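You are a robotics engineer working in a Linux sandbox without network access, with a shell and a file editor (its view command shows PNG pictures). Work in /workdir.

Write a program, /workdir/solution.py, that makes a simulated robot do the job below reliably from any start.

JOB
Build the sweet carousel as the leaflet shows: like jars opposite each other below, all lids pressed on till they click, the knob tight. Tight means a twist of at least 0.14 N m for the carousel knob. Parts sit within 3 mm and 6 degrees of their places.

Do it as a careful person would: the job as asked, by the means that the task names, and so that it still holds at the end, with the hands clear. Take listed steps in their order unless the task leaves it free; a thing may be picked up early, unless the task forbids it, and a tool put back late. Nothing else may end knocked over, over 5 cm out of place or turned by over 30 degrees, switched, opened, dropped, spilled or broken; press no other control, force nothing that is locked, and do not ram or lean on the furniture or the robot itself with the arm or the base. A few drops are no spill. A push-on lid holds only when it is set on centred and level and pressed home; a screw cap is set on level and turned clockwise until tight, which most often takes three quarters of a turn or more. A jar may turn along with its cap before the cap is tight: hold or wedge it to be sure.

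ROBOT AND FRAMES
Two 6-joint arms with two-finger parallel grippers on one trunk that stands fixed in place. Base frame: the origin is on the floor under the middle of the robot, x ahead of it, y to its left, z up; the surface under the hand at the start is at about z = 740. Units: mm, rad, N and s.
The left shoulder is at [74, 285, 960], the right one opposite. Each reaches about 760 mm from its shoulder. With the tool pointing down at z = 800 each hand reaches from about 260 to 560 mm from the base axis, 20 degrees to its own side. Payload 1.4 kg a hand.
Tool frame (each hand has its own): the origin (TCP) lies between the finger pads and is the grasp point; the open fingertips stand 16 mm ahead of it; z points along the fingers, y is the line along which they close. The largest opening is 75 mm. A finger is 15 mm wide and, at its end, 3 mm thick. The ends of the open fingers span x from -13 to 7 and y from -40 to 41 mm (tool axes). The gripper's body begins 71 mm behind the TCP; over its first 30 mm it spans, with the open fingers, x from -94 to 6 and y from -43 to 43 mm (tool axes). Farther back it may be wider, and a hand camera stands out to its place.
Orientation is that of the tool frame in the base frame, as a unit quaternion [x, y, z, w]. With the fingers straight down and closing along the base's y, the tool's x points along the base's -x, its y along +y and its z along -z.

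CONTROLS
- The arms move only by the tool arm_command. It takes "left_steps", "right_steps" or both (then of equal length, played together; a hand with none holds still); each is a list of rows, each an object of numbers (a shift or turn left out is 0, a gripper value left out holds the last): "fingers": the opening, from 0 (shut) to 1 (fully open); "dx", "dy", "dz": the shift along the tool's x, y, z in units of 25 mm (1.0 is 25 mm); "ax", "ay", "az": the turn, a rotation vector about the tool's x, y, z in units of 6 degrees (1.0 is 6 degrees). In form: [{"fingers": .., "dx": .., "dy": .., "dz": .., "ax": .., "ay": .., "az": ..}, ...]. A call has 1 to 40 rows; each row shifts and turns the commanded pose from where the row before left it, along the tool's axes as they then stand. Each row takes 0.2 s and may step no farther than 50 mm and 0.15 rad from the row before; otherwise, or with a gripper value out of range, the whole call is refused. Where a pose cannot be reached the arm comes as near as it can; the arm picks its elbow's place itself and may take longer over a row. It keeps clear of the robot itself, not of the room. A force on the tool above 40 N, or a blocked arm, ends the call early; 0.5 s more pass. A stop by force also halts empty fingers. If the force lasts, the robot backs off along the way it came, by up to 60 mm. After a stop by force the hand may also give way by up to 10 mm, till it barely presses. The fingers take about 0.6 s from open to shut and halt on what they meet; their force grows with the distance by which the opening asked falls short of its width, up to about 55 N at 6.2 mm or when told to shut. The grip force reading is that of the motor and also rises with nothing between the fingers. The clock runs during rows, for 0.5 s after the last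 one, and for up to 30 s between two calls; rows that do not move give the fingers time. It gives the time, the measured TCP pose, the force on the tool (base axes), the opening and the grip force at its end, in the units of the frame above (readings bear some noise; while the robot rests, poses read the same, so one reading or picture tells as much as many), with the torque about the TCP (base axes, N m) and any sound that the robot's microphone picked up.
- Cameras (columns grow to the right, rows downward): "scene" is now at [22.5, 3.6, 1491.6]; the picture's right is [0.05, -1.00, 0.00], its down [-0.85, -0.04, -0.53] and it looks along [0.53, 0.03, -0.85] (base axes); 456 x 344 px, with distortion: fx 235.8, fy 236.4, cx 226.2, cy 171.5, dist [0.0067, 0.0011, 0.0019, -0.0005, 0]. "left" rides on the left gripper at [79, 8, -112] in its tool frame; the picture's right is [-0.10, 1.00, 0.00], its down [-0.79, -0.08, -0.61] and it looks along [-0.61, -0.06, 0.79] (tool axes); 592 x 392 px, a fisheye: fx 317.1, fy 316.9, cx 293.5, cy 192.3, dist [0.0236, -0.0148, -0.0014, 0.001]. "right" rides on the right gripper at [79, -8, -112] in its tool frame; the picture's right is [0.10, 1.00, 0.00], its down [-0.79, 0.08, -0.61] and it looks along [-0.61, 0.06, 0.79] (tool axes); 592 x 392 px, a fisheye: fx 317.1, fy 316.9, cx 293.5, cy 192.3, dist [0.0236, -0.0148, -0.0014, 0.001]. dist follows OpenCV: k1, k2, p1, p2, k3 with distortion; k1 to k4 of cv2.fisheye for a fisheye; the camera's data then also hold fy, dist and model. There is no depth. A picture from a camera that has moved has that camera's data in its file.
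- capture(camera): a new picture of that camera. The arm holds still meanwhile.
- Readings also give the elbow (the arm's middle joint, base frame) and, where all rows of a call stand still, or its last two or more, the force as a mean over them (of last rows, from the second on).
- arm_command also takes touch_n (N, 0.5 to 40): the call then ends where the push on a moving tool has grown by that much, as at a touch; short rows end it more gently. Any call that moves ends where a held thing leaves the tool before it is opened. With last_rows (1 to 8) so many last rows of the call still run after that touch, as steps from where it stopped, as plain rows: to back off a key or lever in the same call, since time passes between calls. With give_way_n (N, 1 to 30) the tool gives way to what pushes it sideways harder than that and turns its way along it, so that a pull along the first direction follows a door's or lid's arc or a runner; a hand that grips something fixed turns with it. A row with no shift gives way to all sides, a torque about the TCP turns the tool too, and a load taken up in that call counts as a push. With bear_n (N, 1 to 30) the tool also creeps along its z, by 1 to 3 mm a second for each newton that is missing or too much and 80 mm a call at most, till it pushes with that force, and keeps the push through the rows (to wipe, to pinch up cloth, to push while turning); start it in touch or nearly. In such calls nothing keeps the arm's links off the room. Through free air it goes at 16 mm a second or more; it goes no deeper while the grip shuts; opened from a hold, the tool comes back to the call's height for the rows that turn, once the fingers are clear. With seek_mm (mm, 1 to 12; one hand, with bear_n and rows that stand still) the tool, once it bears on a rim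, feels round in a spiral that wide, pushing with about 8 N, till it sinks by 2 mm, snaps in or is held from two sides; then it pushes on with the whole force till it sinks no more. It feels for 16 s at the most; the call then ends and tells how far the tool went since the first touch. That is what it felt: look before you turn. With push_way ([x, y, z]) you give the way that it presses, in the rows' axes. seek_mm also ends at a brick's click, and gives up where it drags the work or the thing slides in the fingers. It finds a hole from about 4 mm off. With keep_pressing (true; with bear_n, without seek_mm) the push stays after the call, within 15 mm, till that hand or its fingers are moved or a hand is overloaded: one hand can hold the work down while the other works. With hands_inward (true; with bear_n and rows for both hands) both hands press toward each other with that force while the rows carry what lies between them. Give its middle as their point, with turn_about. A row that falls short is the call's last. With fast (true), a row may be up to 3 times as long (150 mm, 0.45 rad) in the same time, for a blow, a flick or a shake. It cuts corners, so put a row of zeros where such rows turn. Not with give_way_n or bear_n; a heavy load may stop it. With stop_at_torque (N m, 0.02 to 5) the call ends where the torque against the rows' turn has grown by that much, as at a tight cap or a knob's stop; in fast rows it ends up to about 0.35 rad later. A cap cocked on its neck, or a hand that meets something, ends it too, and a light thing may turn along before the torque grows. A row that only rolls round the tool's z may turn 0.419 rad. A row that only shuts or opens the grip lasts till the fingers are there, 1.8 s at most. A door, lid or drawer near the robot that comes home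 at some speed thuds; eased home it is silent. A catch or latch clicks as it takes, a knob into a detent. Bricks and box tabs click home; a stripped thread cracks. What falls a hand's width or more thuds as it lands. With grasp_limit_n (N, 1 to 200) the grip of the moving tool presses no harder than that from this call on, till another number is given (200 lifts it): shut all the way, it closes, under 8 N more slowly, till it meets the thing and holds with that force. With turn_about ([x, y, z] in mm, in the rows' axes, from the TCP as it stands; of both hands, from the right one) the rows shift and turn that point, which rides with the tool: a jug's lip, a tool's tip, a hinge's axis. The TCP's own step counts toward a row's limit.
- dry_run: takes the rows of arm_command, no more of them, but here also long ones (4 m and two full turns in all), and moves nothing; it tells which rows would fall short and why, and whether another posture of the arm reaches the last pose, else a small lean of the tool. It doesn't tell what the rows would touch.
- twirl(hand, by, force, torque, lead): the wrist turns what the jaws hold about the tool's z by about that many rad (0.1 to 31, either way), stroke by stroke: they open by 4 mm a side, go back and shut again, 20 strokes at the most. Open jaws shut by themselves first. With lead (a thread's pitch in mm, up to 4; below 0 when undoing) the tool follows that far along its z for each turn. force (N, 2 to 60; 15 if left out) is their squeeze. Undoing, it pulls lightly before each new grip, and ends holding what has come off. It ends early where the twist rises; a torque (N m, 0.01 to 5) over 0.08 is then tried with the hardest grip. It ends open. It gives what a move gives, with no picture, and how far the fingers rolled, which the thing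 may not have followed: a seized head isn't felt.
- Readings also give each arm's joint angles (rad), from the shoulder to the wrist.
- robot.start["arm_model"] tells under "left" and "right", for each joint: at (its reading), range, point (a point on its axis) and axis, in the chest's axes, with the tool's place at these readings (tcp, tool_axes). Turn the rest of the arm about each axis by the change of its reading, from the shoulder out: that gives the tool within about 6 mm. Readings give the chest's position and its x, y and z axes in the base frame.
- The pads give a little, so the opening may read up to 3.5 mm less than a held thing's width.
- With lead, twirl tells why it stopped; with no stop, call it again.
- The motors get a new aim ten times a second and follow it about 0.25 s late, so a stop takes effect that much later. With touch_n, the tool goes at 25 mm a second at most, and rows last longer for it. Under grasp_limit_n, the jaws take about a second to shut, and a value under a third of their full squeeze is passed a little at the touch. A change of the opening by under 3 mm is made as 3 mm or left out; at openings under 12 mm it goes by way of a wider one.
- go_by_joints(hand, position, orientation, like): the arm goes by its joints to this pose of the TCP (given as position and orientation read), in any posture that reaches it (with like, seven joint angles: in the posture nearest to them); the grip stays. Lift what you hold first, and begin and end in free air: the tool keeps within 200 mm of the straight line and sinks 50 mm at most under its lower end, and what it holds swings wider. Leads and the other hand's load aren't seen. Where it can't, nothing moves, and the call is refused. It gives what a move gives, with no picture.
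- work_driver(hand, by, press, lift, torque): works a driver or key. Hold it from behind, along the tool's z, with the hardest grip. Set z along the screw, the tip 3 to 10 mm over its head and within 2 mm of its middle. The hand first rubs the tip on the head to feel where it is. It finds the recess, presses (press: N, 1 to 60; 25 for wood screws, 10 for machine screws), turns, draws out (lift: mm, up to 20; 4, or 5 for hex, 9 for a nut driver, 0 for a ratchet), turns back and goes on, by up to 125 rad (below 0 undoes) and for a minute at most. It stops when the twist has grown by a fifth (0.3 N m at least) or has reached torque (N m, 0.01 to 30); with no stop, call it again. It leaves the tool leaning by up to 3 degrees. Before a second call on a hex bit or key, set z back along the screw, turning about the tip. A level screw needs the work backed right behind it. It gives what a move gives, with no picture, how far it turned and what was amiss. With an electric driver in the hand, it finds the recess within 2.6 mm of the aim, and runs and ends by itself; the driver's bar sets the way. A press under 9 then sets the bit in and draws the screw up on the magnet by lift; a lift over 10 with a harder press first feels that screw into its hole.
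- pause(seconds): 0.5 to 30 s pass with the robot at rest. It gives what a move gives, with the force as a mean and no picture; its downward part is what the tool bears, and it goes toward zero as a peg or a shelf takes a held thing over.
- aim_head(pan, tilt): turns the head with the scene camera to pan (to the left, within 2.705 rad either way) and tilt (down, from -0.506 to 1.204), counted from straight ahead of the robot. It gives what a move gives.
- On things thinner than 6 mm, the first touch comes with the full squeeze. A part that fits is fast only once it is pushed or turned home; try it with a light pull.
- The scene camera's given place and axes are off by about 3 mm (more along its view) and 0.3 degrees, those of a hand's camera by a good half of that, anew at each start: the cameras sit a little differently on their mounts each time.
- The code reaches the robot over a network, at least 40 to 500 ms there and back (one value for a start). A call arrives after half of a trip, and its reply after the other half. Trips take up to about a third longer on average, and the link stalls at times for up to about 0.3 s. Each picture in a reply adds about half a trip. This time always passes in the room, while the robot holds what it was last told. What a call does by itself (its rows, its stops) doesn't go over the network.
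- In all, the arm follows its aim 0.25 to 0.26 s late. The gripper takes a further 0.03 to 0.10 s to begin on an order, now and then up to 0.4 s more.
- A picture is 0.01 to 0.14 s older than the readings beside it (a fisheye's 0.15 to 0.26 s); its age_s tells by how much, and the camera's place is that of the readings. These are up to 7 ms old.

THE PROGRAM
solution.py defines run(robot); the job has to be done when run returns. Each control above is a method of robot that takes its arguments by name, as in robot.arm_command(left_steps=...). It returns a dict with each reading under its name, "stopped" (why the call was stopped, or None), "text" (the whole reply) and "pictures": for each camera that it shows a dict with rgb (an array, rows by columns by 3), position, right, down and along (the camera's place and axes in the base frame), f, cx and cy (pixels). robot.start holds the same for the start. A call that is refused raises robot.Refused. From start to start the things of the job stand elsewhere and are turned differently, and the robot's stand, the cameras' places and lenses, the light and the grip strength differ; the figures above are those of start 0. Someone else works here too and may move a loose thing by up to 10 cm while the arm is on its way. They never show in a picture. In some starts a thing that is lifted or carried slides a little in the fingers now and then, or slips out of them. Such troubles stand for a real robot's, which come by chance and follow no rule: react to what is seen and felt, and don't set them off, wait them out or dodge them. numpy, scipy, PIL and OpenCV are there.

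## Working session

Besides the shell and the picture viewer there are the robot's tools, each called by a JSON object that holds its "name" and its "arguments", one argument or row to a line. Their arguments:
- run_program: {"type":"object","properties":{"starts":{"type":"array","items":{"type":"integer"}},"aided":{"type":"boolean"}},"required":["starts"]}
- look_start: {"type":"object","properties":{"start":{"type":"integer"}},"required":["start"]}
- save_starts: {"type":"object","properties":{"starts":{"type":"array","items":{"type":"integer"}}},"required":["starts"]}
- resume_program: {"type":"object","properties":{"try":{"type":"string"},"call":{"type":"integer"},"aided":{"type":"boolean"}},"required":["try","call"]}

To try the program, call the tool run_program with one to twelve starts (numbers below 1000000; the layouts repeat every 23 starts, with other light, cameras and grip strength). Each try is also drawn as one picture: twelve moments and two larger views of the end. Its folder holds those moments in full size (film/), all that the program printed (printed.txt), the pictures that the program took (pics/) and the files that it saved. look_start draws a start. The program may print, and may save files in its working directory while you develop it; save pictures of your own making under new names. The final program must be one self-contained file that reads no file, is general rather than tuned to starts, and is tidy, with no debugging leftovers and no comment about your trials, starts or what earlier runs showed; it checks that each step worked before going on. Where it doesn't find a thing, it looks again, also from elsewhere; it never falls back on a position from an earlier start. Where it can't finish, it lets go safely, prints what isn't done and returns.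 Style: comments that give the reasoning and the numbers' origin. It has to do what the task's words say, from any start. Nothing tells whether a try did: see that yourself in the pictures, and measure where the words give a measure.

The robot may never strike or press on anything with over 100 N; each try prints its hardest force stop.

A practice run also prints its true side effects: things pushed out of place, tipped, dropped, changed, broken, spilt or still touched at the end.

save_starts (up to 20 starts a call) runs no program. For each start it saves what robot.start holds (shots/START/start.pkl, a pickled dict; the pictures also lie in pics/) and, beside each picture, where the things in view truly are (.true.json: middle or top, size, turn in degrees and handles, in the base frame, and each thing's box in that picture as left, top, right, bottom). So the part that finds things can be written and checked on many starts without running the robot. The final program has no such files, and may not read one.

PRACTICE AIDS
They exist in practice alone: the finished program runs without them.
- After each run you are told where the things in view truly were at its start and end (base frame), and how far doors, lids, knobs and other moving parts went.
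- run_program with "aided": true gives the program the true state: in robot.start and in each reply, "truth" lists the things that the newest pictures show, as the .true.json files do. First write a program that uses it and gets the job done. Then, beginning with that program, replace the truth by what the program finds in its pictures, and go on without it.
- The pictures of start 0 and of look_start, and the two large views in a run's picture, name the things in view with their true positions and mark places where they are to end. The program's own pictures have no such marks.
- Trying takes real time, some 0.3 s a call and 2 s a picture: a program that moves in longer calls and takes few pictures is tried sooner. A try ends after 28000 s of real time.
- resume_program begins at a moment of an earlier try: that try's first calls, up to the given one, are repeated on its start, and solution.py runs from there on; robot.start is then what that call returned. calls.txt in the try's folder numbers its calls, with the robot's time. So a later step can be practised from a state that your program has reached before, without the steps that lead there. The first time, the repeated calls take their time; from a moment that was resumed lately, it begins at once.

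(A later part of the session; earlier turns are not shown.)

```bash
cd /workdir && cat src/h_job.py
```

```text
# ---------------------------------------------------------------- the job

# How far the hand may lean. Tipped backward, it lifts its camera over the robot's plate, for parts that stand by it.
EASY_LEANS = np.array([32, 38, 44, 50, 53, 56]) * DEG
LEANS = np.r_[EASY_LEANS, np.array([25, 60, 15, 64, 68, 0, -15]) * DEG, STRETCH]
LIDS = ("white lid", "blue lid")
HEMMED_IN = 2.5         # the strain of a pick with about 5 mm to spare
# Heights above the foot's underside: the top of the threaded stud, and the spindle's shoulder below it.
STUD_TOP, SHOULDER = 221.0, 208.0
# The knob rests 4 mm down on the stud and is tight with its underside about on the shoulder.
KNOB_REST, KNOB_PITCH = STUD_TOP - 4, 1.25
POCKET_FLOOR, POCKET_DEPTH = 3.0, 7.0
LID_DEPTH = 7.6         # how far a lid comes down over its jar: 7 mm when set on, 8.3 when pressed home
TIPS_APART = 14.0       # the opening for pressing with both fingertips


class Job(Hands):
    def fitted(self, *names):
        return [part for name in names for part in self.world.named(name) if part.fitted]

    def facing(self, arm, tier, place):
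        """The turn of a tier that brings this place on it to the side nearest the arm."""
        return wrap(bearing(shoulder(arm.hand) - tier.place()) - bearing(place - tier.place()))

    def far_round(self, arm, tier, place):
        """A cost for working far round a tier, where the spindle and the jars get between the camera and the place."""
        return (self.facing(arm, tier, place) / (100 * DEG)) ** 4

    @staticmethod
    def bother(angle):
        """What turning a tier by this angle costs, on the scale of the planner's strain."""
        return 1 + .4 * abs(angle) if angle else 0

    # -- from the table into a seat

    def settings(self, arm, part, seats):
        """For each lean, the best (cost, seat, turn of its tier) for this arm to set such a part into."""
        options = {lean: [] for lean in LEANS}
        tier, ways = seats[0].tier(), [(seats, 0)]
        if tier:
            seat = min(seats, key=lambda seat: abs(self.facing(arm, tier, seat.place())))
            if abs(self.facing(arm, tier, seat.place())) > 20 * DEG:
                ways.append(([seat], self.facing(arm, tier, seat.place())))
        for some, angle in ways:
            with (tier or part).turned(angle):
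                planner = self.planner(arm)
                for seat, lean in itertools.product(some, LEANS):
                    strain = planner.setting(part, usual_hold(part.kind, lean), seat)[0]
                    strain += self.far_round(arm, tier, seat.place()) if tier else 0
                    options[lean].append((strain + self.bother(angle), seat, angle))
        return {lean: cheapest(options[lean]) for lean in LEANS}

    def plans(self, parts, seats):
        """Ways to get on with these like parts, each a cost and an action with its arguments."""
        picks, sets = {}, {}
        for arm in self.arms:
            planner = self.planner(arm)
            for lean, setting in self.settings(arm, parts[0], seats).items():
                # At a middling lean the hand's camera sees both the sides and the tops of things.
                unease = ((lean - 38 * DEG) / (35 * DEG)) ** 2
                picks[arm, lean] = cheapest((planner.pick(part, lean)[0] + unease + part.grudge(arm, lean), part)
                                            for part in parts)
                sets[arm, lean] = setting[0] + unease, *setting[1:]
        for (arm, lean), (cost, part) in picks.items():
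            more, seat, angle = sets[arm, lean]
            action = (self.turn_tier, seat.tier(), angle) if angle else (self.bring, arm, part, lean, seat)
            yield cost + more, *action
        # A part that no single hold can bring to its seat is first stood where a better hold can be had.
        giver = min(picks, key=lambda key: picks[key][0])
        taker = min((key for key in sets if 0 < key[1] <= 50 * DEG), key=lambda key: sets[key][0])
        yield picks[giver][0] + sets[taker][0] + 2.5, self.hand_on, picks[giver][1], *giver, *taker

    def advance(self, seats):
        """Does the next thing toward fitting one more part. seats lists, for each kind, the seats that it may take."""
        self.find(seats)
        for part in self.world.parts:
            if part.fallen() and part.origin:
                # A closer look may show that it hasn't fallen after all.
                return self.find([part.name])
            if part.fallen():
                return self.stand_up(part) if part.lies() else self.lay_down(part)
        if any(self.make_room(part) for part in self.movable() if part.name not in seats):
            return
        waiting = [part for name in seats for part in self.world.named(name) if not part.fitted]
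        # A part that sits badly blocks its seat, so it is set anew first.
        waiting = [part for part in waiting if part.seat] or waiting
        kinds = {part.name: [other for other in waiting if other.name == part.name] for part in waiting}
        cost, action, *arguments = cheapest(plan for name in kinds for plan in self.plans(kinds[name], seats[name]))
        if cost < np.inf:
            action(*arguments)
        elif not self.clear_way(waiting[0]):
            self.peek(self.nearest_arms(waiting[0].place())[0], waiting[0].place())
            raise Trouble(f"no arm can bring the {waiting[0].name} to its place")

    def movable(self):
        """The parts that may be stood elsewhere on the table for a while; four attempts are the most for each."""
        return [part for part in self.world.on_table() if part.kind.grip and not part.fallen() and part.moves < 4]

    def easiest_pick(self, part, *until, gone=()):
        """The least strain of taking a part, with the heading, the arm and the lean for it."""
        return cheapest((*planner.pick(part, lean, gone=gone), planner.arm, lean)
                        for planner in (self.planner(arm, *until) for arm in self.arms) for lean in LEANS)

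    def make_room(self, part):
        """Moves a part that is wanted later, if the growing carousel would hem it in. True if something was moved."""
        later = [self.planner(arm, part.name) for arm in self.nearest_arms(part.place())]
        if any(planner.pick(part, lean)[0] < HEMMED_IN for lean in LEANS for planner in later):
            return False
        now, later = self.easiest_pick(part)[0], self.easiest_pick(part, part.name)[0]
        return self.move_aside(part) if now + 1 < later else later == np.inf and self.clear_way(part)

    def clear_way(self, part):
        """Moves the neighbour that is most in the way of taking a part, if it is the neighbours that prevent it."""
        others = [other for other in self.movable() if other is not part]
        strain, heading, arm, lean = self.easiest_pick(part, gone=others)
        if strain + 1 >= self.easiest_pick(part)[0]:
            return False
        return self.unblock(arm, grasp_pose(part.place(), part.kind, heading, lean), part.kind, others)

    def unblock(self, arm, T, kind, others):
        """Moves the one of these parts that is most in the way of the hand at T."""
        hand = as_blobs(np.vstack(arm.balls(T, open_width(kind))))
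        other = min(others, key=lambda other: gaps(hand, np.array(part_blobs(other, other.pose()))).min())
        return self.move_aside(other, hand[hand[:, 2] - hand[:, 5] < CLUTTER_TOP + 10])

    def move_aside(self, part, shunned=()):
        strain, _, arm, lean = self.easiest_pick(part)
        if strain < np.inf:
            self.hand_on(part, arm, lean, self.nearest_arms(self.world.named("foot")[0].place())[0], 38 * DEG, shunned)
        return strain < np.inf

    def hand_on(self, part, arm, lean, taker, its_lean, shunned=()):
        part.moves += 1
        seat = self.free_spot(arm, part, usual_hold(part.kind, lean), 0.0, taker, its_lean, shunned)
        if seat is None:
            part.attempts.append((arm, lean))
            raise Trouble(f"there is no free spot for the {part.name}")
        self.bring(arm, part, lean, seat)

    def bring(self, arm, part, lean, seat):
        part.attempts.append((arm, lean))
        heading = self.planner(arm).pick(part, lean)[1]
        # A tier is heavy for its narrow hub. At full stretch the pads meet a part short of its middle, where a hard
        # grip would squeeze it away.
        force = 200 if part.kind.pockets else 15 if lean == STRETCH else 35
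        if self.take(arm, part, lambda: grasp_pose(part.place(), part.kind, heading, lean), force):
            self.deliver(arm, part, seat)

    def deliver(self, arm, part, seat):
        arm.last_lid = part if part.name in LIDS and seat.host else None
        for tries_left in (2, 1, 0):
            try:
                self.lower(arm, seat)
                if part.name == "knob" and seat.host:
                    self.start_thread(arm, seat)
                break
            except Trouble as trouble:
                holds = self.still_holds(arm)
                # What slips out right over its seat has most likely dropped into it.
                if not holds and seat.host and apart(part.place(), seat.place()) < 5:
                    break
                if not holds or not tries_left:
                    raise
                print(f"Once more, as {trouble}.")
        self.let_go(arm, seat)
        if seat.host:
            self.confirm(arm, part)

    # -- standing up what has fallen over

    def side_grasps(self, part, gone=()):
        """The hand takes a lying part lengthwise, and stands it up by changing its own lean. The ways to do so, best
        first, each (cost, arm, lean with the part upright, tool pose in the part's frame, tip at letting go)."""
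        kind, lying, ways = part.kind, tilt(part.pose()), []
        # A squat jar tipped by 25 degrees falls onto its bottom; its limit is 42. The other parts must stand straight.
        most_tip = (25 if kind.glass else 4) * DEG
        # The camera must clear the table: see grasp_pose.
        most_lean = 60 * DEG + np.arcsin((kind.grip[2] - 30) / 156)
        leans, rolls = np.arange(-30, 61, 6) * DEG, np.arange(-30, 31, 15) * DEG
        for arm in self.arms:
            planner = self.planner(arm)
            for end, lean, roll in itertools.product((1, -1), leans, rolls):
                upright = lean + end * lying
                grasp = frame(R=turn(2, roll + np.pi * (end < 0))) @ invert(side_hold(kind, upright))
                T = part.pose() @ grasp
                cost = planner.strain([T, hovering(kind, T)], (open_width(kind), 0), touched=(part, "table"), gone=gone)
                if cost == np.inf or arm.lowest(T, open_width(kind)) < TABLE + 1:
                    continue
                cost += (roll / (25 * DEG)) ** 2 + part.grudge(arm, upright)
                tip = np.clip(upright - np.clip(upright, 0, most_lean), -most_tip, most_tip)
                if -40 * DEG < upright - tip < most_lean + DEG:
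                    unease = (tip / most_tip) ** 2 + (min(upright - tip, 0) / (25 * DEG)) ** 2
                    ways.append((cost + unease, arm, upright, grasp, tip))
                # Failing that, it is laid down again where the arm is more nimble.
                ways.append((cost + 15 + (lean / (40 * DEG) - .6) ** 2, arm, upright, grasp, end * lying))
        return sorted(ways, key=lambda way: way[0])

    def stand_up(self, part):
        hopeless = set()
        for _, arm, lean, grasp, tip in self.side_grasps(part):
            seat = (arm, lean, tip) not in hopeless and self.free_spot(arm, part, side_hold(part.kind, lean), tip)
            if seat:
                part.attempts.append((arm, lean))
                if self.take(arm, part, lambda: part.pose() @ grasp):
                    self.deliver(arm, part, seat)
                return
            hopeless.add((arm, lean, tip))
        others = self.movable()
        if not any(self.unblock(arm, part.pose() @ grasp, part.kind, others)
                   for _, arm, _, grasp, _ in self.side_grasps(part, others)[:5] if others):
            raise Trouble(f"no arm can pick the fallen {part.name} up")

    def lay_down(self, part):
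        """The wrist can't turn a part right over near the table, so one that stands on its head is first laid down.
        That leaves the hand tipped backward, the less so the more it leaned."""
        picks = [(self.planner(arm).pick(part, lean)[0] + part.grudge(arm, lean) - 3 * lean, arm, lean)
                 for arm in self.arms for lean in EASY_LEANS[2:]]
        for cost, arm, lean in sorted(picks, key=lambda pick: pick[0]):
            seat = cost < np.inf and self.free_spot(arm, part, usual_hold(part.kind, lean), 80 * DEG)
            if seat:
                return self.bring(arm, part, lean, seat)
        if not self.clear_way(part) and not self.move_aside(part):
            raise Trouble(f"no arm can pick the upturned {part.name} up")

    # -- turning a tier

    def turn_tier(self, tier, angle):
        """Turns a tier toward this angle by leading one of its jars round; a fingertip on the plate would slip."""

        def heading(arm, jar):
            # Halfway between the arm's own plane and facing the spindle.
            own = bearing(jar.place() - shoulder(arm.hand))
            return own + wrap(bearing(tier.place() - jar.place()) - own) / 2

        def at(arm, jar, lean, turned=0.0):
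            with tier.turned(turned):
                return grasp_pose(jar.place(), jar.kind, heading(arm, jar), lean)

        jars, options = [part for part in self.world.parts if part.parent is tier and part.fitted], [(np.inf,)]
        for arm in self.arms:
            worst = dict.fromkeys(itertools.product(jars, EASY_LEANS), 0)
            for share in np.linspace(0, 1, 6):
                with tier.turned(share * angle):
                    planner = self.planner(arm)
                    for jar, lean in worst:
                        T = at(arm, jar, lean)
                        strain = planner.strain([T, hovering(jar.kind, T)], open_width(jar.kind), touched=(jar, tier))
                        worst[jar, lean] = max(worst[jar, lean], strain + self.far_round(arm, tier, jar.place()))
                options += [(strain + 3 * (1 - share), arm, *how, share * angle)
                            for how, strain in worst.items() if share > .3]
        strain, *how = cheapest(options)
        if strain == np.inf:
            raise Trouble(f"no arm can turn the {tier.name}")
        arm, jar, lean, angle = how
        if not self.reach(arm, jar, partial(at, arm, jar, lean)):
            return
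        self.pinch(arm, jar, 15)
        hold = invert(arm.pose()) @ jar.pose()
        try:
            arm.follow([at(arm, jar, lean, u * angle) for u in pace(abs(angle) / .2)], free=False, rest=2)
        finally:
            before, after = (bearing(place - tier.place()) for place in (jar.place(), (arm.pose() @ hold)[:3, 3]))
            tier.spin_by(after - before, 0)
            self.world.jostle(jar, spun=15)
            arm.grip(open_width(jar.kind, 7))
            self.withdraw(arm, jar, tier)
        self.confirm(arm, jar)

    def learn_spin(self, arm, tier):
        if tier.spin_unknown():
            self.world.look("scene")
        for aside in (0, .6, -.6):
            if tier.spin_unknown():
                self.peek(arm, tier.place(), 280, 45 * DEG, aside)
        if tier.spin_unknown():
            raise Trouble(f"can't see how the {tier.name} is turned")

    # -- pressing a lid home

    def pressing_pose(self, arm, lid, lean, height=0):
        top = apply(lid.pose(), [0, 0, lid.kind.height])
        return fingertip_pose(top + height * UP, bearing(top - shoulder(arm.hand)), lean)

    def pressings(self, lid):
        """Ways to press a lid, each (cost, turn of its tier, arm, lean, lid). An upright, near hand pushes hardest."""
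        tier = lid.seat.tier()
        for arm in self.arms:
            facing = self.facing(arm, tier, lid.place())
            for angle in (0, facing) if abs(facing) > 15 * DEG else (0,):
                with tier.turned(angle):
                    planner = self.planner(arm)
                    poses = {lean: [self.pressing_pose(arm, lid, lean, height) for height in (-5, 25)]
                             for lean in np.arange(5, 41, 5) * DEG}
                for lean, (low, high) in poses.items():
                    # Lids click at up to 18 N. Off to the side, the push also turns the tier.
                    weak = max(0, 23 + 3 * lid.failures - arm.strength(low)) / 3
                    aside = ((facing - angle) / (55 * DEG / (1 + lid.failures))) ** 4
                    strain = planner.strain([low, high], TIPS_APART, touched=lid.chain()[:2])
                    yield strain + weak + aside + self.bother(angle), angle, arm, lean, lid

    def press(self, arm, lean, lid):
        self.travel(arm, self.pressing_pose(arm, lid, lean, 25), TIPS_APART)
        self.world.belief.loosen(lid, play(1, 1, 1.5))
        self.confirm(arm, lid)
        self.travel(arm, self.pressing_pose(arm, lid, lean, 25), TIPS_APART)
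        touch, force, arm.last_lid = self.pressing_pose(arm, lid, lean), 6, lid
        try:
            # A light push first tips the tier as far as it goes. Each harder one starts from where the arm's links
            # have given way to.
            down = arm.eased(lambda u: shifted(touch, 25 * (1 - u) * UP), 12)
            arm.follow(down + [touch] * 3, free=False, push=[0] * len(down) + [2, 4, force])
            touch = arm.pose()
            for more in np.unique(np.minimum([17, 21, 25, 29], arm.strength(touch))):
                arm.follow([shifted(touch, (arm.pose() - touch)[2, 3] * UP)] * 4, free=False,
                           push=np.linspace(force, more, 5)[1:], rest=2)
                force = more
                if lid.clicked:
                    break
            arm.follow([touch] * 5, free=False, push=np.linspace(force, 0, 6)[1:], rest=0)
        except Trouble as trouble:
            print(f"Pressing ended early, as {trouble}.")
        self.world.jostle(lid, spun=15)
        self.withdraw(arm, *lid.chain()[:2])
        self.world.belief.loosen(lid, play(1, 1, 1.5))
        self.confirm(arm, lid)
        lid.fast = lid.clicked
        if not lid.fast:
            lid.failures += 1
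            # After two presses without a click it is lifted off and set on anew.
            lid.fitted = lid.failures % 2 == 1
            raise Trouble(f"the {lid.name} did not click at {force:.0f} N")

    # -- screwing the knob on
    # The hand can't point straight down at that height, so it leans and swings about the spindle instead of rolling.

    def start_thread(self, arm, seat):
        """Turns the knob a little while it is still held, so that its thread bites before the fingers open."""
        planner, hold, heading = self.planner(arm), arm.held.local, heading_of(arm.pose())

        def at(angle):
            return tool_for(hold, seat.place() - 4 * UP, heading - angle)

        angle = next((angle for angle in np.arange(60, 20, -10) * DEG
                      if planner.strain([at(angle)], arm.opening, touched=(seat.host,)) < 2), 20 * DEG)
        arm.follow([at(u * angle) for u in pace(angle / .09)], free=False)

    def swings(self, knob):
        """Ways to work the knob, each (cost, arm, lean, how far the hand can swing to either side)."""
        for arm in self.arms:
            planner, own = self.planner(arm), bearing(knob.place() - shoulder(arm.hand))
            for lean, span in itertools.product(np.arange(30, 61, 6) * DEG, np.arange(20, 61, 10) * DEG):
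                poses = [grasp_pose(knob.place(), knob.kind, own + u * span, lean) for u in (1, -1, 0)]
                yield planner.strain(poses, open_width(knob.kind, 6), touched=knob.chain()) + 2 / span, arm, lean, span

    def screw(self):
        """Step: turns the knob clockwise, stroke by stroke, till the pads slip on it."""
        if not self.stack("knob", KNOB_REST):
            return False
        world, knob = self.world, self.fitted("knob")[0]
        if knob.fast:
            return True
        cost, arm, lean, span = cheapest(self.swings(knob))
        if cost == np.inf:
            raise Trouble("no arm can turn the knob")
        own, opening = bearing(knob.place() - shoulder(arm.hand)), open_width(knob.kind, 6)
        sink = KNOB_PITCH * span / np.pi

        def at(angle, height=0):
            return grasp_pose(knob.place() + height * UP, knob.kind, own + angle, lean)

        self.travel(arm, shifted(at(span, 25), -15 * ray(own + span)), opening)
        world.look(arm.hand)
        arm.move(at(span))
        firm = 0
        try:
            # Half as many strokes again as the thread's length calls for.
            for stroke in range(int(1.5 * (KNOB_REST - SHOULDER) / sink) + 4):
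                self.pinch(arm, knob, 45)
                # The stroke ends before it has slowed down, as the twist in the pads relaxes within a second.
                poses = [at(span * (1 - 2 * u), -1 - sink * u) for u in pace(2 * span / .13)[:-3]]
                reply = arm.follow(poses, free=False, rest=0)
                # Turning freely, the joints' friction reads as up to 0.1 N m; at 45 N the pads slip at about 0.3.
                firm = firm + 1 if reply[arm.hand + "_moment"][2] > .22 else 0
                knob.local[2, 3] = max(SHOULDER + .5, knob.local[2, 3] - sink * (firm == 0))
                world.belief.loosen(knob, play(0, .5))
                # After the last stroke the hand swings back only halfway, where it has most room to leave.
                back = span if firm == 2 else 2 * span
                arm.follow([at(u * back - span) for u in pace(back / .145)], opening)
                if firm == 2:
                    break
                if stroke % 6 == 5:
                    world.look(arm.hand)
        finally:
            arm.grip(opening)
            self.withdraw(arm, knob)
        knob.seat = knob.seat._replace(spot=np.array([0, 0, SHOULDER + 1]))
        world.belief.loosen(knob, play(.5, 2.5, 1.5))
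        world.jostle(self.fitted("small tier")[0], spun=15)
        if firm < 2:
            raise Trouble("the knob turns without getting tight")
        self.confirm(arm, knob)
        knob.fast = True
        return True

    # -- the steps: each call does one more thing, and tells whether the step is complete

    def stack(self, name, height):
        """Step: threads a part onto the spindle, to rest with its underside at this height."""
        if not self.fitted(name):
            self.find(["foot"])
            catches = tuple(edge - height for edge in (STUD_TOP, SHOULDER) if edge > height)
            # The holes are up to 0.4 mm wider than the spindle, which lets a tier lean by a few degrees.
            loose = play(.5, .6, 2.5) if KINDS[name].pockets else play(.3, .4, .7)
            self.advance({name: [Seat(self.world.named("foot")[0], np.array([0, 0, height]), catches, loose)]})
        return bool(self.fitted(name))

    def fill(self, tier_name, *names):
        """Step: stands jars in a tier's pockets. With two kinds, those alike go opposite each other."""
        tier = self.fitted(tier_name)[0]
        pockets = [Seat(tier, np.r_[place, POCKET_FLOOR], (POCKET_DEPTH,), play(.7, .4, .7))
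                   for place in tier.kind.pockets]
        filled = {i: jar.name for i, pocket in enumerate(pockets) for jar in self.fitted(*names)
                  if np.array_equal(jar.seat.spot, pocket.spot)}
        if len(filled) < len(pockets):
            self.learn_spin(self.nearest_arms(tier.place())[0], tier)
            self.advance({name: [pocket for i, pocket in enumerate(pockets) if i not in filled
                                 and all((other == name) == ((i - k) % len(names) == 0) for k, other in filled.items())]
                          for name in names if len(self.fitted(name)) < KINDS[name].count})
        return len(filled) == len(pockets)

    def cap(self, name, *jar_names):
        """Step: sets a lid on each jar and presses it till it clicks. The tier is turned only when nothing is handy."""
        jars, lids = self.fitted(*jar_names), self.fitted(name)
        bare = [jar for jar in jars if not any(lid.parent is jar for lid in lids)]
        if not bare and all(lid.fast for lid in lids):
            return True
        tier = jars[0].parent
        self.learn_spin(self.nearest_arms(tier.place())[0], tier)
        ways = [way for lid in lids if not lid.fast for way in self.pressings(lid)]
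        cost, angle, *how = cheapest(ways + [(1e9, 0)])
        if how and not angle:
            self.press(*how)
        elif bare:
            self.advance({name: [Seat(jar, (jar.kind.height - LID_DEPTH) * UP, (LID_DEPTH,), play(.3, .7, 1))
                                 for jar in bare]})
        elif how:
            self.turn_tier(tier, angle)
        else:
            raise Trouble(f"no arm can press the {name}")
        return False

    def persist(self, steps):
        """Works on the first of these steps that isn't complete, till all are. So a mishap to an earlier step is
        mended too. When the same trouble comes for the third time, the table is looked over afresh; at the sixth time
        it gives up."""
        troubles, times = [], 0
        for _ in range(60):
            try:
                self.empty_hands()
                if times == 3:
                    times = 0
                    self.look_afresh()
                if all(step(*arguments) for _, step, *arguments in steps):
                    return
            except (Trouble, self.robot.Refused) as trouble:
                troubles.append(str(trouble))
                times = troubles.count(str(trouble))
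                if times == 6:
                    raise Trouble(trouble)
                print(f"Trying again, as {trouble}.")
        raise Trouble("it does not get on")

    def finish(self):
        """Leaves nothing in the fingers, at the third attempt if need be, and both arms clear of the table."""
        for action, *arguments in 3 * [(self.empty_hands,)] + [(self.park, arm) for arm in self.arms]:
            try:
                action(*arguments)
            except (Trouble, self.robot.Refused) as trouble:
                print(f"While clearing the hands: {trouble}.")

    def steps(self):
        """The leaflet's steps; the foot already stands on the table. Each part rests on the one before it."""
        return [("the washer", self.stack, "washer", 35),
                ("the large tier", self.stack, "large tier", 43),
                ("the large jars", self.fill, "large tier", "grape jar", "lemon jar"),
                ("the white lids", self.cap, "white lid", "grape jar", "lemon jar"),
                ("the sleeve", self.stack, "sleeve", 73),
                ("the small tier", self.stack, "small tier", 148),
                ("the knob", self.screw),
                ("the mint jars", self.fill, "small tier", "mint jar"),
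                ("the blue lids", self.cap, "blue lid", "mint jar")]


def run(robot):
    job = Job(robot)
    steps, done = job.steps(), 0
    try:
        job.survey()
        for done, (what, *_) in enumerate(steps):
            job.persist(steps[:done + 1])
            print(f"Done: {what}.")
    except Exception as trouble:
        # Whatever has gone wrong, it is said what is left, and the hands are cleared.
        print(f"Giving up, as {trouble}. Not done: {', '.join(what for what, *_ in steps[done:])}.")
    finally:
        job.finish()
```

```bash
cd /workdir && cat src/g_hands.py
```

```text
# ---------------------------------------------------------------- looking about, taking and setting down

class Hands:
    """The basic skills. One arm works at a time while the other waits at its own side."""

    def __init__(self, robot):
        self.robot, self.world = robot, World(robot)
        self.arms = list(self.world.arms.values())

    def planner(self, arm, *until):
        return Planner(self.world, arm, *until)

    # -- moving about

    def rest_pose(self, arm):
        """Folded and swung outward, where the arm hides nothing from the head."""
        side, ahead = -SIDE[arm.hand], bearing(self.world.middle)
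        angle = side * (1.15 + max(side * ahead, 0))
        return frame(shoulder(arm.hand) + 240 * ray(angle) + 45 * UP, attitude(angle, 0))

    def park(self, arm):
        if arm.short_of(self.rest_pose(arm)) > 40:
            arm.follow(self.planner(arm).route(self.rest_pose(arm), arm.opening))

    def travel(self, arm, goal, opening=None):
        for other in self.arms:
            if other is not arm:
                self.park(other)
        for tolerance in (8, 8, 12):
            arm.follow(self.planner(arm).route(goal, max(arm.opening, opening or 0)), opening)
            if arm.short_of(goal) < tolerance:
                return
        raise Trouble(f"the {arm.hand} arm doesn't get where it is sent")

    def unfold(self):
        """Before anything is known, each hand draws back above the spindle's height, and only then swings aside."""
        for arm in self.arms:
            start, rest = arm.pose(), self.rest_pose(arm)
            angle = bearing(start[:3, 3] - shoulder(arm.hand))
            back = frame(shoulder(arm.hand) + 240 * ray(angle) + 45 * UP, start[:3, :3])
            arm.follow(arm.swing([start, back, rest], 35))

    def withdraw(self, arm, *touched):
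        """Draws the open fingers back and up, clear of what they were at."""
        start, planner = arm.pose(), self.planner(arm)
        ways = [up * UP - back * ray(heading_of(start))
                for back, up in ((45, 45), (20, 50), (60, 20), (0, 50), (50, 0))]
        strains = [planner.strain([shifted(start, u * way) for u in (.5, 1)], arm.opening, touched=touched)
                   for way in ways]
        arm.move(shifted(start, ways[np.argmin(strains + .3 * np.arange(len(ways)))]), step=20)

    # -- finding

    def peek(self, arm, place, distance=300, slope=45 * DEG, aside=0.0):
        """Looks at a place with a hand's camera, from about this far and this steeply, if the arm can."""
        planner, own = self.planner(arm), bearing(place - shoulder(arm.hand))
        options, offs, mores = [], np.arange(-60, 61, 20) * DEG, np.array([0, -12, 12, -24]) * DEG
        for off, more, further in itertools.product(offs, mores, (0, 50, 100)):
            # The middle of the free view lies 22 degrees ahead of the tool's z.
            R = attitude(own + aside + off, max(68 * DEG - slope - more, 0))
            sight = np.cos(slope + more) * ray(own + aside + off) - np.sin(slope + more) * UP
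            eye = place - (distance + further) * sight
            options.append((abs(off) + 2 * abs(more) + further / 150, frame(eye - R @ arm.mount[:3, 3], R)))
        poses = (T for _, T in sorted(options, key=lambda option: option[0])
                 if T[2, 3] > CLUTTER_TOP + 40 and arm.room_in_joints(T) > .1 and planner.room(T, FULL_OPENING) > 35)
        for T in itertools.islice(poses, 3):
            with suppress(Trouble):
                self.travel(arm, T, FULL_OPENING)
                return self.world.look(arm.hand)

    def nearest_arms(self, place):
        return sorted(self.arms, key=lambda arm: apart(place, shoulder(arm.hand)))

    def peek_at(self, part, aside):
        return self.peek(self.nearest_arms(part.place())[0], part.place(), 260, 55 * DEG, aside)

    def views(self):
        """Looks at the table from one side after another, pausing after each."""
        world = self.world
        yield world.look("scene")
        for aside, part in itertools.product((0, .7), world.parts):
            if part.lost:
                yield self.peek_at(part, aside)
        for arm in self.arms:
            self.park(arm)
        yield world.look("scene")
        for arm in self.arms:
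            own = bearing(world.middle - shoulder(arm.hand))
            for off, radius in ((0, 600), (.6, 550), (1.2, 400), (0, 330), (-.6, 500)):
                place = shoulder(arm.hand) + radius * ray(own - SIDE[arm.hand] * off)
                yield self.peek(arm, np.r_[place[:2], TABLE], 330, 55 * DEG)
            self.park(arm)
        pan, down = self.robot.start["head pan, tilt"]
        for aside in (.6, -.6):
            self.robot.aim_head(pan=pan + aside, tilt=down)
            world.look("scene")
            yield self.robot.aim_head(pan=pan, tilt=down)

    def absent(self, names):
        """Those of these kinds of which a part is missing, or has shown in just one picture."""
        return [name for name in names if KINDS[name].count > sum(
            not part.lost and not part.origin for part in self.world.named(name))]

    def find(self, names):
        """Looks about till all parts of these kinds are known."""
        world, views = self.world, self.views()
        while self.absent(names):
            if next(views, self) is self:
                world.ghosts.clear()
                world.upset = True
                raise Trouble("can't find the " + ", ".join(self.absent(names)))
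            # A find that no closer look bears out would keep the real part from being looked for.
            for part in [part for part in world.parts if part.name in names]:
                for aside in (0, .7):
                    if part.origin:
                        self.peek_at(part, aside)
                if part.origin:
                    world.lose(part)

    def survey(self):
        """Finds the parts. Seeing them through its own camera from two sides also calibrates each arm."""
        world = self.world
        self.unfold()
        overview = world.shoot("scene")
        world.note_easels(overview)
        world.look("scene")
        for arm in self.arms:
            places = sorted((part.place() for part in world.parts), key=lambda place: apart(place, shoulder(arm.hand)))
            self.peek(arm, np.mean(places[:8] or [world.middle], 0), 330, 60 * DEG, .3)
            self.peek(arm, world.middle + 40 * UP, 330, 38 * DEG)
        # By now it is known better from where that picture was taken.
        world.note_easels(overview)
        try:
            self.find(KINDS)
        except Trouble as trouble:
            print(f"Starting although it {trouble}.")
        places = np.vstack([grid(world.middle, 60, 30), *(part.place() for part in world.on_table())])
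        world.area = ConvexHull(places[:, :2]).equations

    def look_afresh(self):
        """Finds the loose parts anew, in case one is mistaken for another. The arms still avoid where they were."""
        for arm in self.arms:
            self.park(arm)
        self.world.upset = True
        for part in self.world.on_table():
            self.world.lose(part)
        self.find(KINDS)

    # -- taking

    def reach(self, arm, part, grasp):
        """Brings the open fingers round a part; grasp() gives the tool's pose for where the part is believed to be.
        False if it turns out to stand elsewhere, so that a new plan is needed."""
        world, kind, planner, planned = self.world, part.kind, self.planner(arm), part.place()
        T = grasp()
        # In a narrow place the fingers open less, sharing the room between their inner and outer sides.
        opening = open_width(kind, max((11, 9, 7, 5), key=lambda spare: min(
            spare, planner.room(T, open_width(kind, spare), touched=(part, "table")) + 2)))
        # The first look is from above all the clutter, since things may have been moved meanwhile.
        rise = max(CLUTTER_TOP + 15 - TABLE - kind.grip[1] * (not part.lies()), hover_height(kind) + 20)
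        back = rise * T[:3, 2] * [1, 1, 0] / T[2, 2] - 15 * ray(heading_of(T))
        views = [shifted(T, rise * UP + share * back) for share in (1, .6, .3, 0)]
        views = [T for T in views if not part.seat and arm.room_in_joints(T) > .05 and planner.room(T, opening) > 15]
        for view in views[:1] + [None]:
            self.travel(arm, hovering(kind, grasp()) if view is None else view, opening)
            world.look(arm.hand)
            if not world.seen(part) and part.seat:
                self.confirm(arm, part)
                self.travel(arm, hovering(kind, grasp()), opening)
            elif world.missed(part) or view is None and self.spread(part, arm) > 2:
                world.lose(part)
            world.upset |= part.lost
            if (part.lost or part.kind is not kind or apart(part.place(), planned) > 12
                    or self.planner(arm).room(grasp(), opening, touched=(part, "table")) < 1):
                return False
        allowance = np.zeros(3)
        for _ in range(5):
            arm.move(shifted(grasp(), allowance), free=False)
            miss = (grasp() - arm.pose())[:3, 3]
            if np.linalg.norm(miss) < 4.5 and arm.lowest(arm.pose(), opening) < part.place()[2] + kind.height - 3:
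                return True
            # Far out, the joints' friction alone makes the hand miss by some millimetres, partly alike each time.
            # A hand that is too high goes on down, which leaves the friction on the side where it was.
            high = miss[2] < -np.hypot(*miss[:2])
            allowance += (.9 if high else .6) * miss
            if np.linalg.norm(allowance) > 20 or np.hypot(*miss[:2]) > 12:
                break
            if not high:
                arm.move(hovering(kind, grasp()))
        self.back_off(arm, part, f"the hand stopped short of the {part.name}")

    def back_off(self, arm, part, why):
        arm.grip(open_width(part.kind, 7))
        self.withdraw(arm, part)
        self.world.belief.loosen(part, play(2, 2, 2) if part.seat else part.table_play(8))
        raise Trouble(why)

    def pinch(self, arm, part, force):
        arm.grip(0, grasp_limit_n=force)
        # The pads give by up to 3.5 mm.
        if not -5 < arm.opening - 2 * part.kind.grip[0] < 2.5:
            self.back_off(arm, part, f"the fingers closed to {arm.opening:.0f} mm on the {part.name}")

    def take(self, arm, part, grasp, force=35):
        """Picks a part up, unless it turns out to stand elsewhere. 35 N hold all but a tier with a wide margin."""
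        if not self.reach(arm, part, grasp):
            return False
        self.pinch(arm, part, force)
        # The fingers bring the part to their middle and square it to their faces.
        T, tool = part.pose(), arm.pose()
        across = tool[:3, 1] @ T[:3, :3]
        skew = np.cross(across, UP)
        held = T @ nudge(np.r_[0, 0, 0, skew * across[2]])
        held[:3, 3] -= tool[:3, 1] * (tool[:3, 1] @ (apply(held, [0, 0, part.kind.grip[1] + 4]) - tool[:3, 3]))
        kept = np.eye(6)
        kept[:3, :3] -= np.outer(across, across)
        kept[3:, 3:] -= np.outer(skew, skew)
        part.hang(arm, held, kept, play(.3, .3, .5))
        arm.held = part
        self.lift(arm)
        return True

    def lift(self, arm):
        """From a seat a part must come straight up. From the table it leaves up and back, or, if it lies partly
        under the robot's plate, toward where it gains room."""
        part, start, planner = arm.held, arm.pose(), self.planner(arm)

        def room(way):
            mid, end = (planner.room(shifted(start, u * way), arm.opening, cargo=(part, part.local)) for u in (.5, 1))
            return min(mid + 5, end, 5) if arm.room_in_joints(shifted(start, way)) > 0 else -99

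        rise = hover_height(part.kind) * UP
        asides = [-15 * ray(heading_of(start))]
        asides += [far * ray(angle * DEG) for far in (30, 60) for angle in range(0, 360, 45)]
        way = rise if part.seat else max((rise + 15 * UP + aside for aside in asides), key=room)
        arm.move(shifted(start, way), step=15, free=not part.seat)

    def still_holds(self, arm):
        arm.grip(0)
        return arm.opening > 10

    # -- setting down

    def spread(self, part, host):
        """How well a part's place is known across its host's axis: the standard deviation in the worse direction."""
        mapping = part.motion_against(host)[:2]
        return np.sqrt(np.linalg.eigvalsh(mapping @ self.world.belief.cov @ mapping.T).max())

    def inspect(self, arm, seat, spread):
        """Looks at the held part over its seat. The hand's camera judges distance poorly, so the head helps out."""
        world, part = self.world, arm.held
        hosts = seat.host.chain() if seat.host else []
        stack = [other for other in world.parts if hosts and hosts[-1] in other.chain()]
        part_seen, stack_seen = False, not hosts
        for camera in (arm.hand, "scene"):
            world.look(camera)
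            part_seen, stack_seen = part_seen or world.seen(part), stack_seen or any(map(world.seen, stack))
            if seat.tier() and world.missed(seat.host):
                world.jostle(seat.host, spun=15)
            elif part_seen and stack_seen and (not hosts or self.spread(part, seat.host) < spread):
                return
        if not stack_seen:
            world.belief.loosen(hosts[-1], play(35))
            raise Trouble("the carousel isn't where it was")
        # On the table, a part can also be set down by feel.
        world.upset |= not part_seen
        if hosts and not part_seen:
            raise Trouble(f"the {part.name} doesn't show in the hand")

    def lower(self, arm, seat):
        """Brings the held part over a seat and lowers it in as far as the hand can go."""
        part, top = arm.held, max(seat.catches, default=0)

        def plan():
            strain, heading, slide = self.planner(arm).setting(part, part.local, seat)
            if strain == np.inf:
                raise Trouble(f"the {part.name} can't be set down as it is held")
            return heading, slide

        def at(height, aside=0):
            return tool_for(resting(part.kind, part.local, seat.tip), seat.place() + height * UP + aside, heading)

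        heading, slide = plan()
        self.travel(arm, at(top + 30))
        self.inspect(arm, seat, 3)
        heading, slide = plan()
        arm.move(at(top + 7))
        if seat.catches:
            self.inspect(arm, seat, .6)
            # The joints' friction swallows small corrections, so each is made with a fresh run-up.
            for _ in range(3):
                if apart(part.place(), seat.place()) > .8:
                    arm.move(at(top + 28))
                    arm.move(at(top + 7))
        try:
            for catch in seat.catches:
                # The soft arm presses with about 2 N if the part catches. Circling then lets it find the way in,
                # mostly nearer and farther, which the hand's camera judges worst.
                arm.move(at(catch - 9), free=False)
                for farther in (-2, -5.5, 2, 5.5, None):
                    if (part.place() - seat.place())[2] < catch - min(5, .62 * catch):
                        break
                    if farther is None:
                        raise Trouble(f"the {part.name} catches on its way down")
                    arm.follow([at(catch - 2, farther * ray(heading) + 3 * np.sin(np.pi * u) ** .5 * ray(4 * np.pi * u))
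                                for u in np.arange(1, 13) / 12.01], free=False, push=1.5)
                self.world.centred(part, seat)
            if min(seat.catches, default=9) > slide + 8:
                arm.move(at(slide - 3), free=False)
        except Trouble:
            if self.still_holds(arm):
                arm.move(at(top + 30), free=False)
            raise

    def let_go(self, arm, seat):
        """Opens the fingers and draws them away. Till a picture shows it, the part is only roughly in its seat."""
        part = arm.held
        if seat.host:
            self.world.jostle(seat.host)
        part.seat, arm.held = seat, None
        part.settle(play(1.2, 2.2, 2.5, 10 * bool(part.kind.pockets)) * (seat.play > 0))
        arm.grip(open_width(part.kind, 7))
        self.withdraw(arm, part, seat.host or "table")
        if not seat.host:
            part.seat, part.credit = None, 1
        if abs(seat.tip) > 40 * DEG:
            self.world.upset = True
            self.world.lose(part)

    def confirm(self, arm, part):
        """Looks whether a part on the carousel sits in its seat, from other sides too before it says no."""
        if part.clicked:
            # A lid that has clicked is one piece with its jar, which is what may be out of place.
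            part.fitted, part = True, part.parent
        world, seat, ever_seen = self.world, part.seat, False
        middle = seat.place() + part.kind.height / 2 * UP
        for view in ("here", .5, "scene", -.5):
            if view in ("here", "scene"):
                world.look(arm.hand if view == "here" else view)
            else:
                self.peek(arm, middle, 220, 35 * DEG, view)
            ever_seen |= world.seen(part)
            # The job allows 3 mm and 6 degrees; a loaded tier leans by up to 4 degrees on the spindle.
            off = part.local[:3, 3] - seat.spot
            part.fitted = (world.seen(part) and np.hypot(*off[:2]) < 2.4 and abs(off[2]) < 2.2
                           and tilt(part.local) < (5.5 if part.kind.pockets else 4) * DEG)
            if part.fitted:
                part.settle(play(0, spun=10 if part.spin_unknown() else 2))
                return
            if not world.seen(part):
                world.jostle(part, spun=15)
                world.belief.loosen(part, play(3, 4, 5))
        if not ever_seen:
            self.world.lose(part)
        raise Trouble(f"the {part.name} doesn't sit in its place")

    def free_spot(self, arm, part, hold, tip=0.0, taker=None, lean=None, shunned=()):
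        """A seat on the table, clear of the shunned blobs, where the arm can set a part down, and the taker, if any,
        can get it with this lean when its turn comes. None if there is none."""
        arms = [arm, taker or arm]
        now, later = self.planner(arm), self.planner(arms[1], part.name)
        places = grid(self.world.middle, 700, 25)
        # A part that is laid down may roll, so it keeps away from the table's edge.
        lays = abs(tip) > 40 * DEG
        places = places[self.world.outside(places) <= -40 * lays]
        columns = np.array([blob(place, part.kind.radius + 40 * abs(np.sin(tip)), 100) for place in places])
        room = gaps(columns, np.vstack([now.but((part, "table")), later.but((part, "table")), *shunned])).min(1)
        room = np.minimum(room, self.world.easel_room(columns))
        # An arm is most at ease about 450 mm from its shoulder.
        unease = np.max([abs(apart(places, shoulder(a.hand)) - 450) for a in arms], 0) - 4 * np.minimum(room, 45)
        options = [(np.inf, None)]
        # It is laid across the arm's plane: the wrist then has the range to stand it up from either end.
        for aside in np.array([90, -90] if lays else [0] if taker else [0, 80, -80]) * DEG:
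            headings = bearing(places - shoulder(arm.hand)) + aside
            reachable = (i for i in np.argsort(unease) if room[i] > 12 and arm.room_in_joints(
                tool_for(resting(part.kind, hold, tip), places[i] + 30 * UP, headings[i])) > .1)
            for i in itertools.islice(reachable, 0, 60, 2):
                seat = Seat(None, places[i], (), play(1 + 15 * abs(np.sin(tip)), spun=2), tip, aside)
                strain = now.setting(part, hold, seat)[0] + 10 / room[i] + aside ** 2
                strain += lays * apart(places[i], shoulder(arm.hand)) / 100
                options.append((strain + (later.pick(part, lean, places[i])[0] if taker else 0), seat))
        return cheapest(options)[1]

    def empty_hands(self):
        """After a mishap: puts what is still held on the table, upright if the hold allows, and notes what has
        slipped away."""
        for arm in self.arms:
            part = arm.held
            if part and self.still_holds(arm):
                seats = (self.free_spot(arm, part, part.local, tip * DEG) for tip in (0, 12, -12, 25, -25, 90, -90))
                seat = next(filter(None, seats), None)
                if seat is None:
                    raise Trouble(f"there is no free spot for the {part.name}")
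                self.lower(arm, seat)
                self.let_go(arm, seat)
            elif part:
                self.world.lose(part)
                arm.held, self.world.upset = None, True
```

```bash
cd /workdir && cat src/f_plan.py; ls runs/050_start72 | head -30
```

```text
# ---------------------------------------------------------------- planning

CLUTTER_TOP = TABLE + 75        # the tallest loose part, the sleeve
STRETCH = 72 * DEG              # as a lean, it stands for the hold that reaches farthest
TABLE_BLOB = blob((0, 0, 0), 1e4, TABLE)
# The robot's plate as a row of discs with two small ones for its corners, the arms' bases and the head's mast.
ROBOT_BLOBS = np.array([blob((PLATE[0] - 108, y, 0), 110, PLATE[2])
                        for y in np.linspace(108 - PLATE[1], PLATE[1] - 108, 13)]
                       + [blob((PLATE[0] - 18, side * (PLATE[1] - 18), 0), 24, PLATE[2]) for side in (1, -1)]
                       + [blob(shoulder(hand) + [0, y, -100], 58, 45) for hand in SIDE for y in (-45, 45)]
                       + [blob(shoulder(hand), 66, 45) for hand in SIDE] + [blob((-20, 0, 1200), 50, 400)])
# The room that each tier takes up with its jars: radius, bottom and top above the table.
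LADEN_TIERS = {"large tier": (98, 43, 122), "small tier": (82, 148, 215)}


def part_blobs(part, T):
    blobs, slant = [], np.sin(tilt(T))
    for radius, bottom, top in part.kind.solids:
        # A tipped cylinder is cut into slices that, seen from above, are no longer than its radius.
        n = 1 + int((top - bottom) * slant / radius)
        half = (top - bottom) / n / 2
        blobs += [blob(apply(T, [0, 0, bottom + (2 * i + 1) * half]), radius, half * abs(T[2, 2]) + radius * slant)
                  for i in range(n)]
    return blobs


def as_blobs(balls):
    return np.c_[balls[:, :3], np.zeros((len(balls), 2)), balls[:, 3]]


def fingertip_pose(point, heading, lean):
    R = attitude(heading, lean)
    return frame(point - R @ FINGERTIP, R)


def grasp_pose(place, kind, heading, lean):
    """The tool pose that holds a part standing at this place."""
    radius, usual, highest = kind.grip
    # The camera's middle is 156 mm from the fingertips, and level with them at a lean of 60 degrees. As it sinks,
    # the grip moves up to keep it 25 mm above the table, or at least 20.5.
    stretched = lean == STRETCH
    lean = min(lean, 60 * DEG - np.arcsin(max((TABLE + 20.5 - place[2] - highest) / 156, -1)))
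    # The pad lies ahead of the fingertips' corner by half a fingertip when the tool points down, and evenly about it
    # at 45 degrees. Where no more lean is to be had, the last bit of reach comes from pinching short of the middle.
    ahead = -radius / 3 if stretched else 7.5 * (lean / (45 * DEG) - 1)
    height = np.clip(TABLE + 25 - 156 * np.sin(60 * DEG - lean) - place[2], usual, highest)
    # Tipped backward, the other corner of the 15 mm wide fingertips is the lowest.
    height += 15 * np.sin(max(-lean, 0))
    return fingertip_pose(place + height * UP + ahead * ray(heading), heading, lean)


def usual_hold(kind, lean):
    """A part's pose in the tool after it was taken from the table with this lean."""
    return invert(grasp_pose(TABLE * UP, kind, 0.0, lean)) @ frame(TABLE * UP)


def side_hold(kind, lean):
    """The pose in the tool of a part taken while it lies. lean: that of the hand when the part is upright again.
    The middle of the pads is on its axis, as near its top as it can be gripped."""
    R = attitude(0, lean)
    return invert(frame((kind.grip[2] + 2) * UP - R @ [-1, 0, 10], R))


def resting(kind, hold, tip):
    """A stand-in for a hold, which is upright when the part is tipped away from the wrist by this angle."""
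    return hold @ frame(R=turn(2, heading_of(invert(hold)))) @ invert(tipped(kind, tip))


def tool_for(hold, place, heading):
    """The tool pose, at this heading, that stands a part with this pose in the tool upright at a place."""
    R = level(frame(R=attitude(heading, 0)) @ hold)[:3, :3] @ hold[:3, :3].T
    R = turn(2, heading - heading_of(R)) @ R
    return frame(place - R @ hold[:3, 3], R)


def heading_of(T):
    return bearing(T[:3, 1]) - np.pi / 2


def open_width(kind, spare=11):
    return min(FULL_OPENING, 2 * (kind.grip[0] + spare))


def hover_height(kind):
    """How far above its hold the hand waits: fingertips over the part's top, and far enough for an even descent."""
    return max(25, kind.height - kind.grip[1] + 8)


def hovering(kind, T):
    """Where the hand waits to take a part at T. With the steep lean that far parts need, it also stands up to 8 mm
    back, so that the elbow has a clear way to move as the hand comes down, and its friction a known side."""
    back = np.interp(np.pi - tilt(T), (45 * DEG, 55 * DEG), (0, 8))
    return shifted(T, hover_height(kind) * UP - back * ray(heading_of(T)))


class Planner:
    """Answers where an arm has room, for the things as they are believed to stand when it is made, or as they will
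    stand by the time that the leaflet calls for the kind named until."""

    def __init__(self, world, arm, until="washer"):
        self.arm, self.easel_room = arm, world.easel_room
        other = next(a for a in world.arms.values() if a is not arm)
        built = list(KINDS)[1:list(KINDS).index(until)]
        # A lid that has clicked is one piece with its jar.
        entries = [(part.parent if part.clicked else part, b) for part in world.parts
                   if part.chain()[-1].parent is not arm and not (part.name in built and world.loose(part))
                   for b in part_blobs(part, part.pose())]
        entries += [(None, blob(foot.place() + (bottom + top) / 2 * UP, radius, (top - bottom) / 2))
                    for name, (radius, bottom, top) in LADEN_TIERS.items() if name in built
                    for foot in world.named("foot")]
        entries += [("table", TABLE_BLOB)] + [(None, b) for b in ROBOT_BLOBS]
        self.owners, self.blobs = [owner for owner, _ in entries], np.array([b for _, b in entries])
        self.other_arm = as_blobs(np.vstack(other.balls(other.pose(), other.opening)))[::2]

    def but(self, spared):
        return self.blobs[[not any(owner is s for s in spared) for owner in self.owners]]

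    def blobs_at(self, T, opening):
        """The fingers, and the rest of the hand and forearm. The upper arm starts on the robot, so it is left out."""
        fingers, rest = self.arm.balls(T, opening)
        return as_blobs(fingers), as_blobs(rest[:-4])

    def room(self, T, opening, gone=(), touched=(), cargo=None):
        """The least gap of the arm with its tool at T. Parts that are gone do not count; those that are touched
        count for the arm but not for its fingers. cargo is a held part with its pose in the tool."""
        fingers, rest = self.blobs_at(T, opening)
        least = min(gaps(fingers, self.but((*gone, *touched))).min(), gaps(rest, self.but(gone)).min(),
                    self.easel_room(np.vstack([fingers, rest])).min())
        if gaps(rest, ROBOT_BLOBS).min() < 70:
            # The robot refuses poses in which, by its own readings, the hand comes within about 12 mm of it.
            as_read = self.blobs_at(forward(self.arm.hand, self.arm.joints_for(T))[0], opening)
            least = min(least, gaps(np.vstack(as_read), ROBOT_BLOBS).min() - 12)
        if cargo:
            load = np.array(part_blobs(cargo[0], T @ cargo[1]))
            least = min(least, gaps(load, self.but(gone)).min(), self.easel_room(load).min())
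        return least

    def strain(self, poses, opening, **spared):
        """A cost for standing at all of these poses: it grows as gaps and joint ranges run out; inf if they do."""
        joints = min(self.arm.room_in_joints(T) for T in poses)
        if joints < .05:
            return np.inf
        room = min(self.room(T, opening, **spared) for T in poses)
        # Reaching far across the robot's front takes the arm close by the other one.
        across = max(0, SIDE[self.arm.hand] * bearing(poses[0][:3, 3] - shoulder(self.arm.hand)) - 50 * DEG)
        shaky = max(self.arm.shakiness(T) for T in poses)
        return np.inf if room < 2 else .05 / joints + (8 / min(room, 25)) ** 2 + (across / (12 * DEG)) ** 2 + shaky

    def best_heading(self, place, poses_at, opening, aside=0.0, **spared):
        """The least strain and its heading. The arm likes to work in its own plane, unless it is to turn aside."""
        own = bearing(place - shoulder(self.arm.hand)) + aside
        best = np.inf, own
        for off in np.outer([0, 7, 14, 22, 31, 41, 52, 65, 80, 100], [DEG, -DEG]).ravel()[1:]:
            if .6 * off ** 2 < best[0]:
                best = min(best, (.6 * off ** 2 + self.strain(poses_at(own + off), opening, **spared), own + off))
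        return best

    def pick(self, part, lean, place=None, gone=()):
        """The least strain of taking a part (from another place, if given) with this lean, and the heading for it."""
        gone, place = (gone, part.place()) if place is None else ((part,), place)

        def poses(heading):
            T = grasp_pose(place, part.kind, heading, lean)
            return [T, hovering(part.kind, T)]

        # Nothing else may stand where the fingers pass as they shut.
        openings = open_width(part.kind, 7), 0
        strain, heading = self.best_heading(place, poses, openings, touched=(part, "table"), gone=gone)
        return strain + 2 * (lean == STRETCH), heading

    def setting(self, part, hold, seat):
        """The least strain of setting a part into a seat, the heading for it, and the height from which the part
        must slide down by itself: on the spindle, the gripper's body stops the hand early."""
        place, top, options = seat.place(), max(seat.catches, default=0), []
        # On the table it does no harm if the camera touches first and the part is let go a few millimetres up.
        hold, spare = resting(part.kind, hold, seat.tip), 0 if seat.host else 5
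        # A slide of up to 80 mm makes no sound, and it starts 20 mm or more below the last catch.
        for slide in range(0, int(np.clip(min(seat.catches, default=0) - 20, 0, 80)) + 1, 10):
            heights = top + 22, slide + spare
            strain, heading = self.best_heading(
                place, lambda heading: [tool_for(hold, place + height * UP, heading) for height in heights],
                open_width(part.kind, 7), seat.aside, gone=(part,), touched=(seat.host or "table",))
            options.append((strain + slide / 30, heading, slide))
            if strain < .5:
                break
        return cheapest(options)

    def route(self, goal, opening):
        """Tool poses that lead to the goal with the most room, up to 30 mm, by the shortest of a few detours."""
        arm, start = self.arm, self.arm.pose()
        cargo = arm.held and (arm.held, arm.held.local)
        hub = shoulder(arm.hand)

        def room(T):
            others = gaps(as_blobs(np.vstack(arm.balls(T, opening)))[::3], self.other_arm).min() - 20
            return min(self.room(T, opening, cargo=cargo), others)

        def via(T, radius, height):
            out = min(radius, apart(T[:3, 3], hub)) * ray(bearing(T[:3, 3] - hub))
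            return frame([*(hub + out)[:2], max(height, T[2, 3])], T[:3, :3])

        def unwound(T):
            return frame(T[:3, 3], attitude(bearing(T[:3, 3] - hub), 35 * DEG))

        def astray(T):
            return shifted(T, dice.normal(100 * UP - 50 * ray(heading_of(T)), 60))

        def length(stops):
            return sum(np.linalg.norm(a[:3, 3] - b[:3, 3]) for a, b in zip(stops, stops[1:]))

        ways, dice = [[start, goal]], np.random.default_rng(0)
        for radius, height in itertools.product((900, 420, 340, 270), (0, 900, 960, 1010, 1060)):
            a, b = via(start, radius, height), via(goal, radius, height)
            ways += [[start, a, goal], [start, b, goal], [start, a, b, goal]]
        ways.sort(key=length)
        # Between two far-turned holds of the wrist, the short way round may lead through its stops.
        ways += [[start, unwound(via(start, 340, height)), unwound(via(goal, 340, height)), goal]
                 for height in (930, 1010)]
        # Where the carousel blocks all plain detours, random ones find a way round it.
        plain = len(ways)
        for _ in range(150):
            a, b = astray(start), astray(goal)
            ways += [[start, via(b, 340, 1010), b, goal], [start, a, via(a, 340, 1010), goal], [start, a, b, goal]]
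        # Near either end the path need only be as free as that end is, and gain room as it leaves it.
        ends = [(T[:3, 3], np.array([room(T) - 2, arm.room_in_joints(T) - .02])) for T in (start, goal)]
        best = -22, None
        for i, stops in enumerate(ways):
            poses, spare = arm.swing(stops, 32), np.inf
            for T in poses[::-4] + poses:
                needs = [free + np.linalg.norm(T[:3, 3] - end) / [7, 400] for end, free in ends]
                gap, joints = np.min([(30, 0), *needs], 0)
                spare = min(spare, room(T) - gap) if arm.room_in_joints(T) >= joints else -np.inf
                if spare <= best[0]:
                    break
            else:
                best = spare, poses
            if best[0] >= (0 if i < plain else -5):
                break
        if best[1] is None:
            raise Trouble(f"the {arm.hand} arm has no free way")
        return best[1]
calls.txt
ck_0.pkl
ck_1.pkl
ck_2.pkl
film
film.png
log.pkl
o004.jpg
o006.jpg
o008.jpg
o011.jpg
o013.jpg
o014.jpg
o016.jpg
o018.jpg
o020.jpg
o022.jpg
o024.jpg
o026.jpg
o028.jpg
o033.jpg
o035.jpg
o036.jpg
o043.jpg
o045.jpg
o047.jpg
o049.jpg
o054.jpg
o055.jpg
o057.jpg
```

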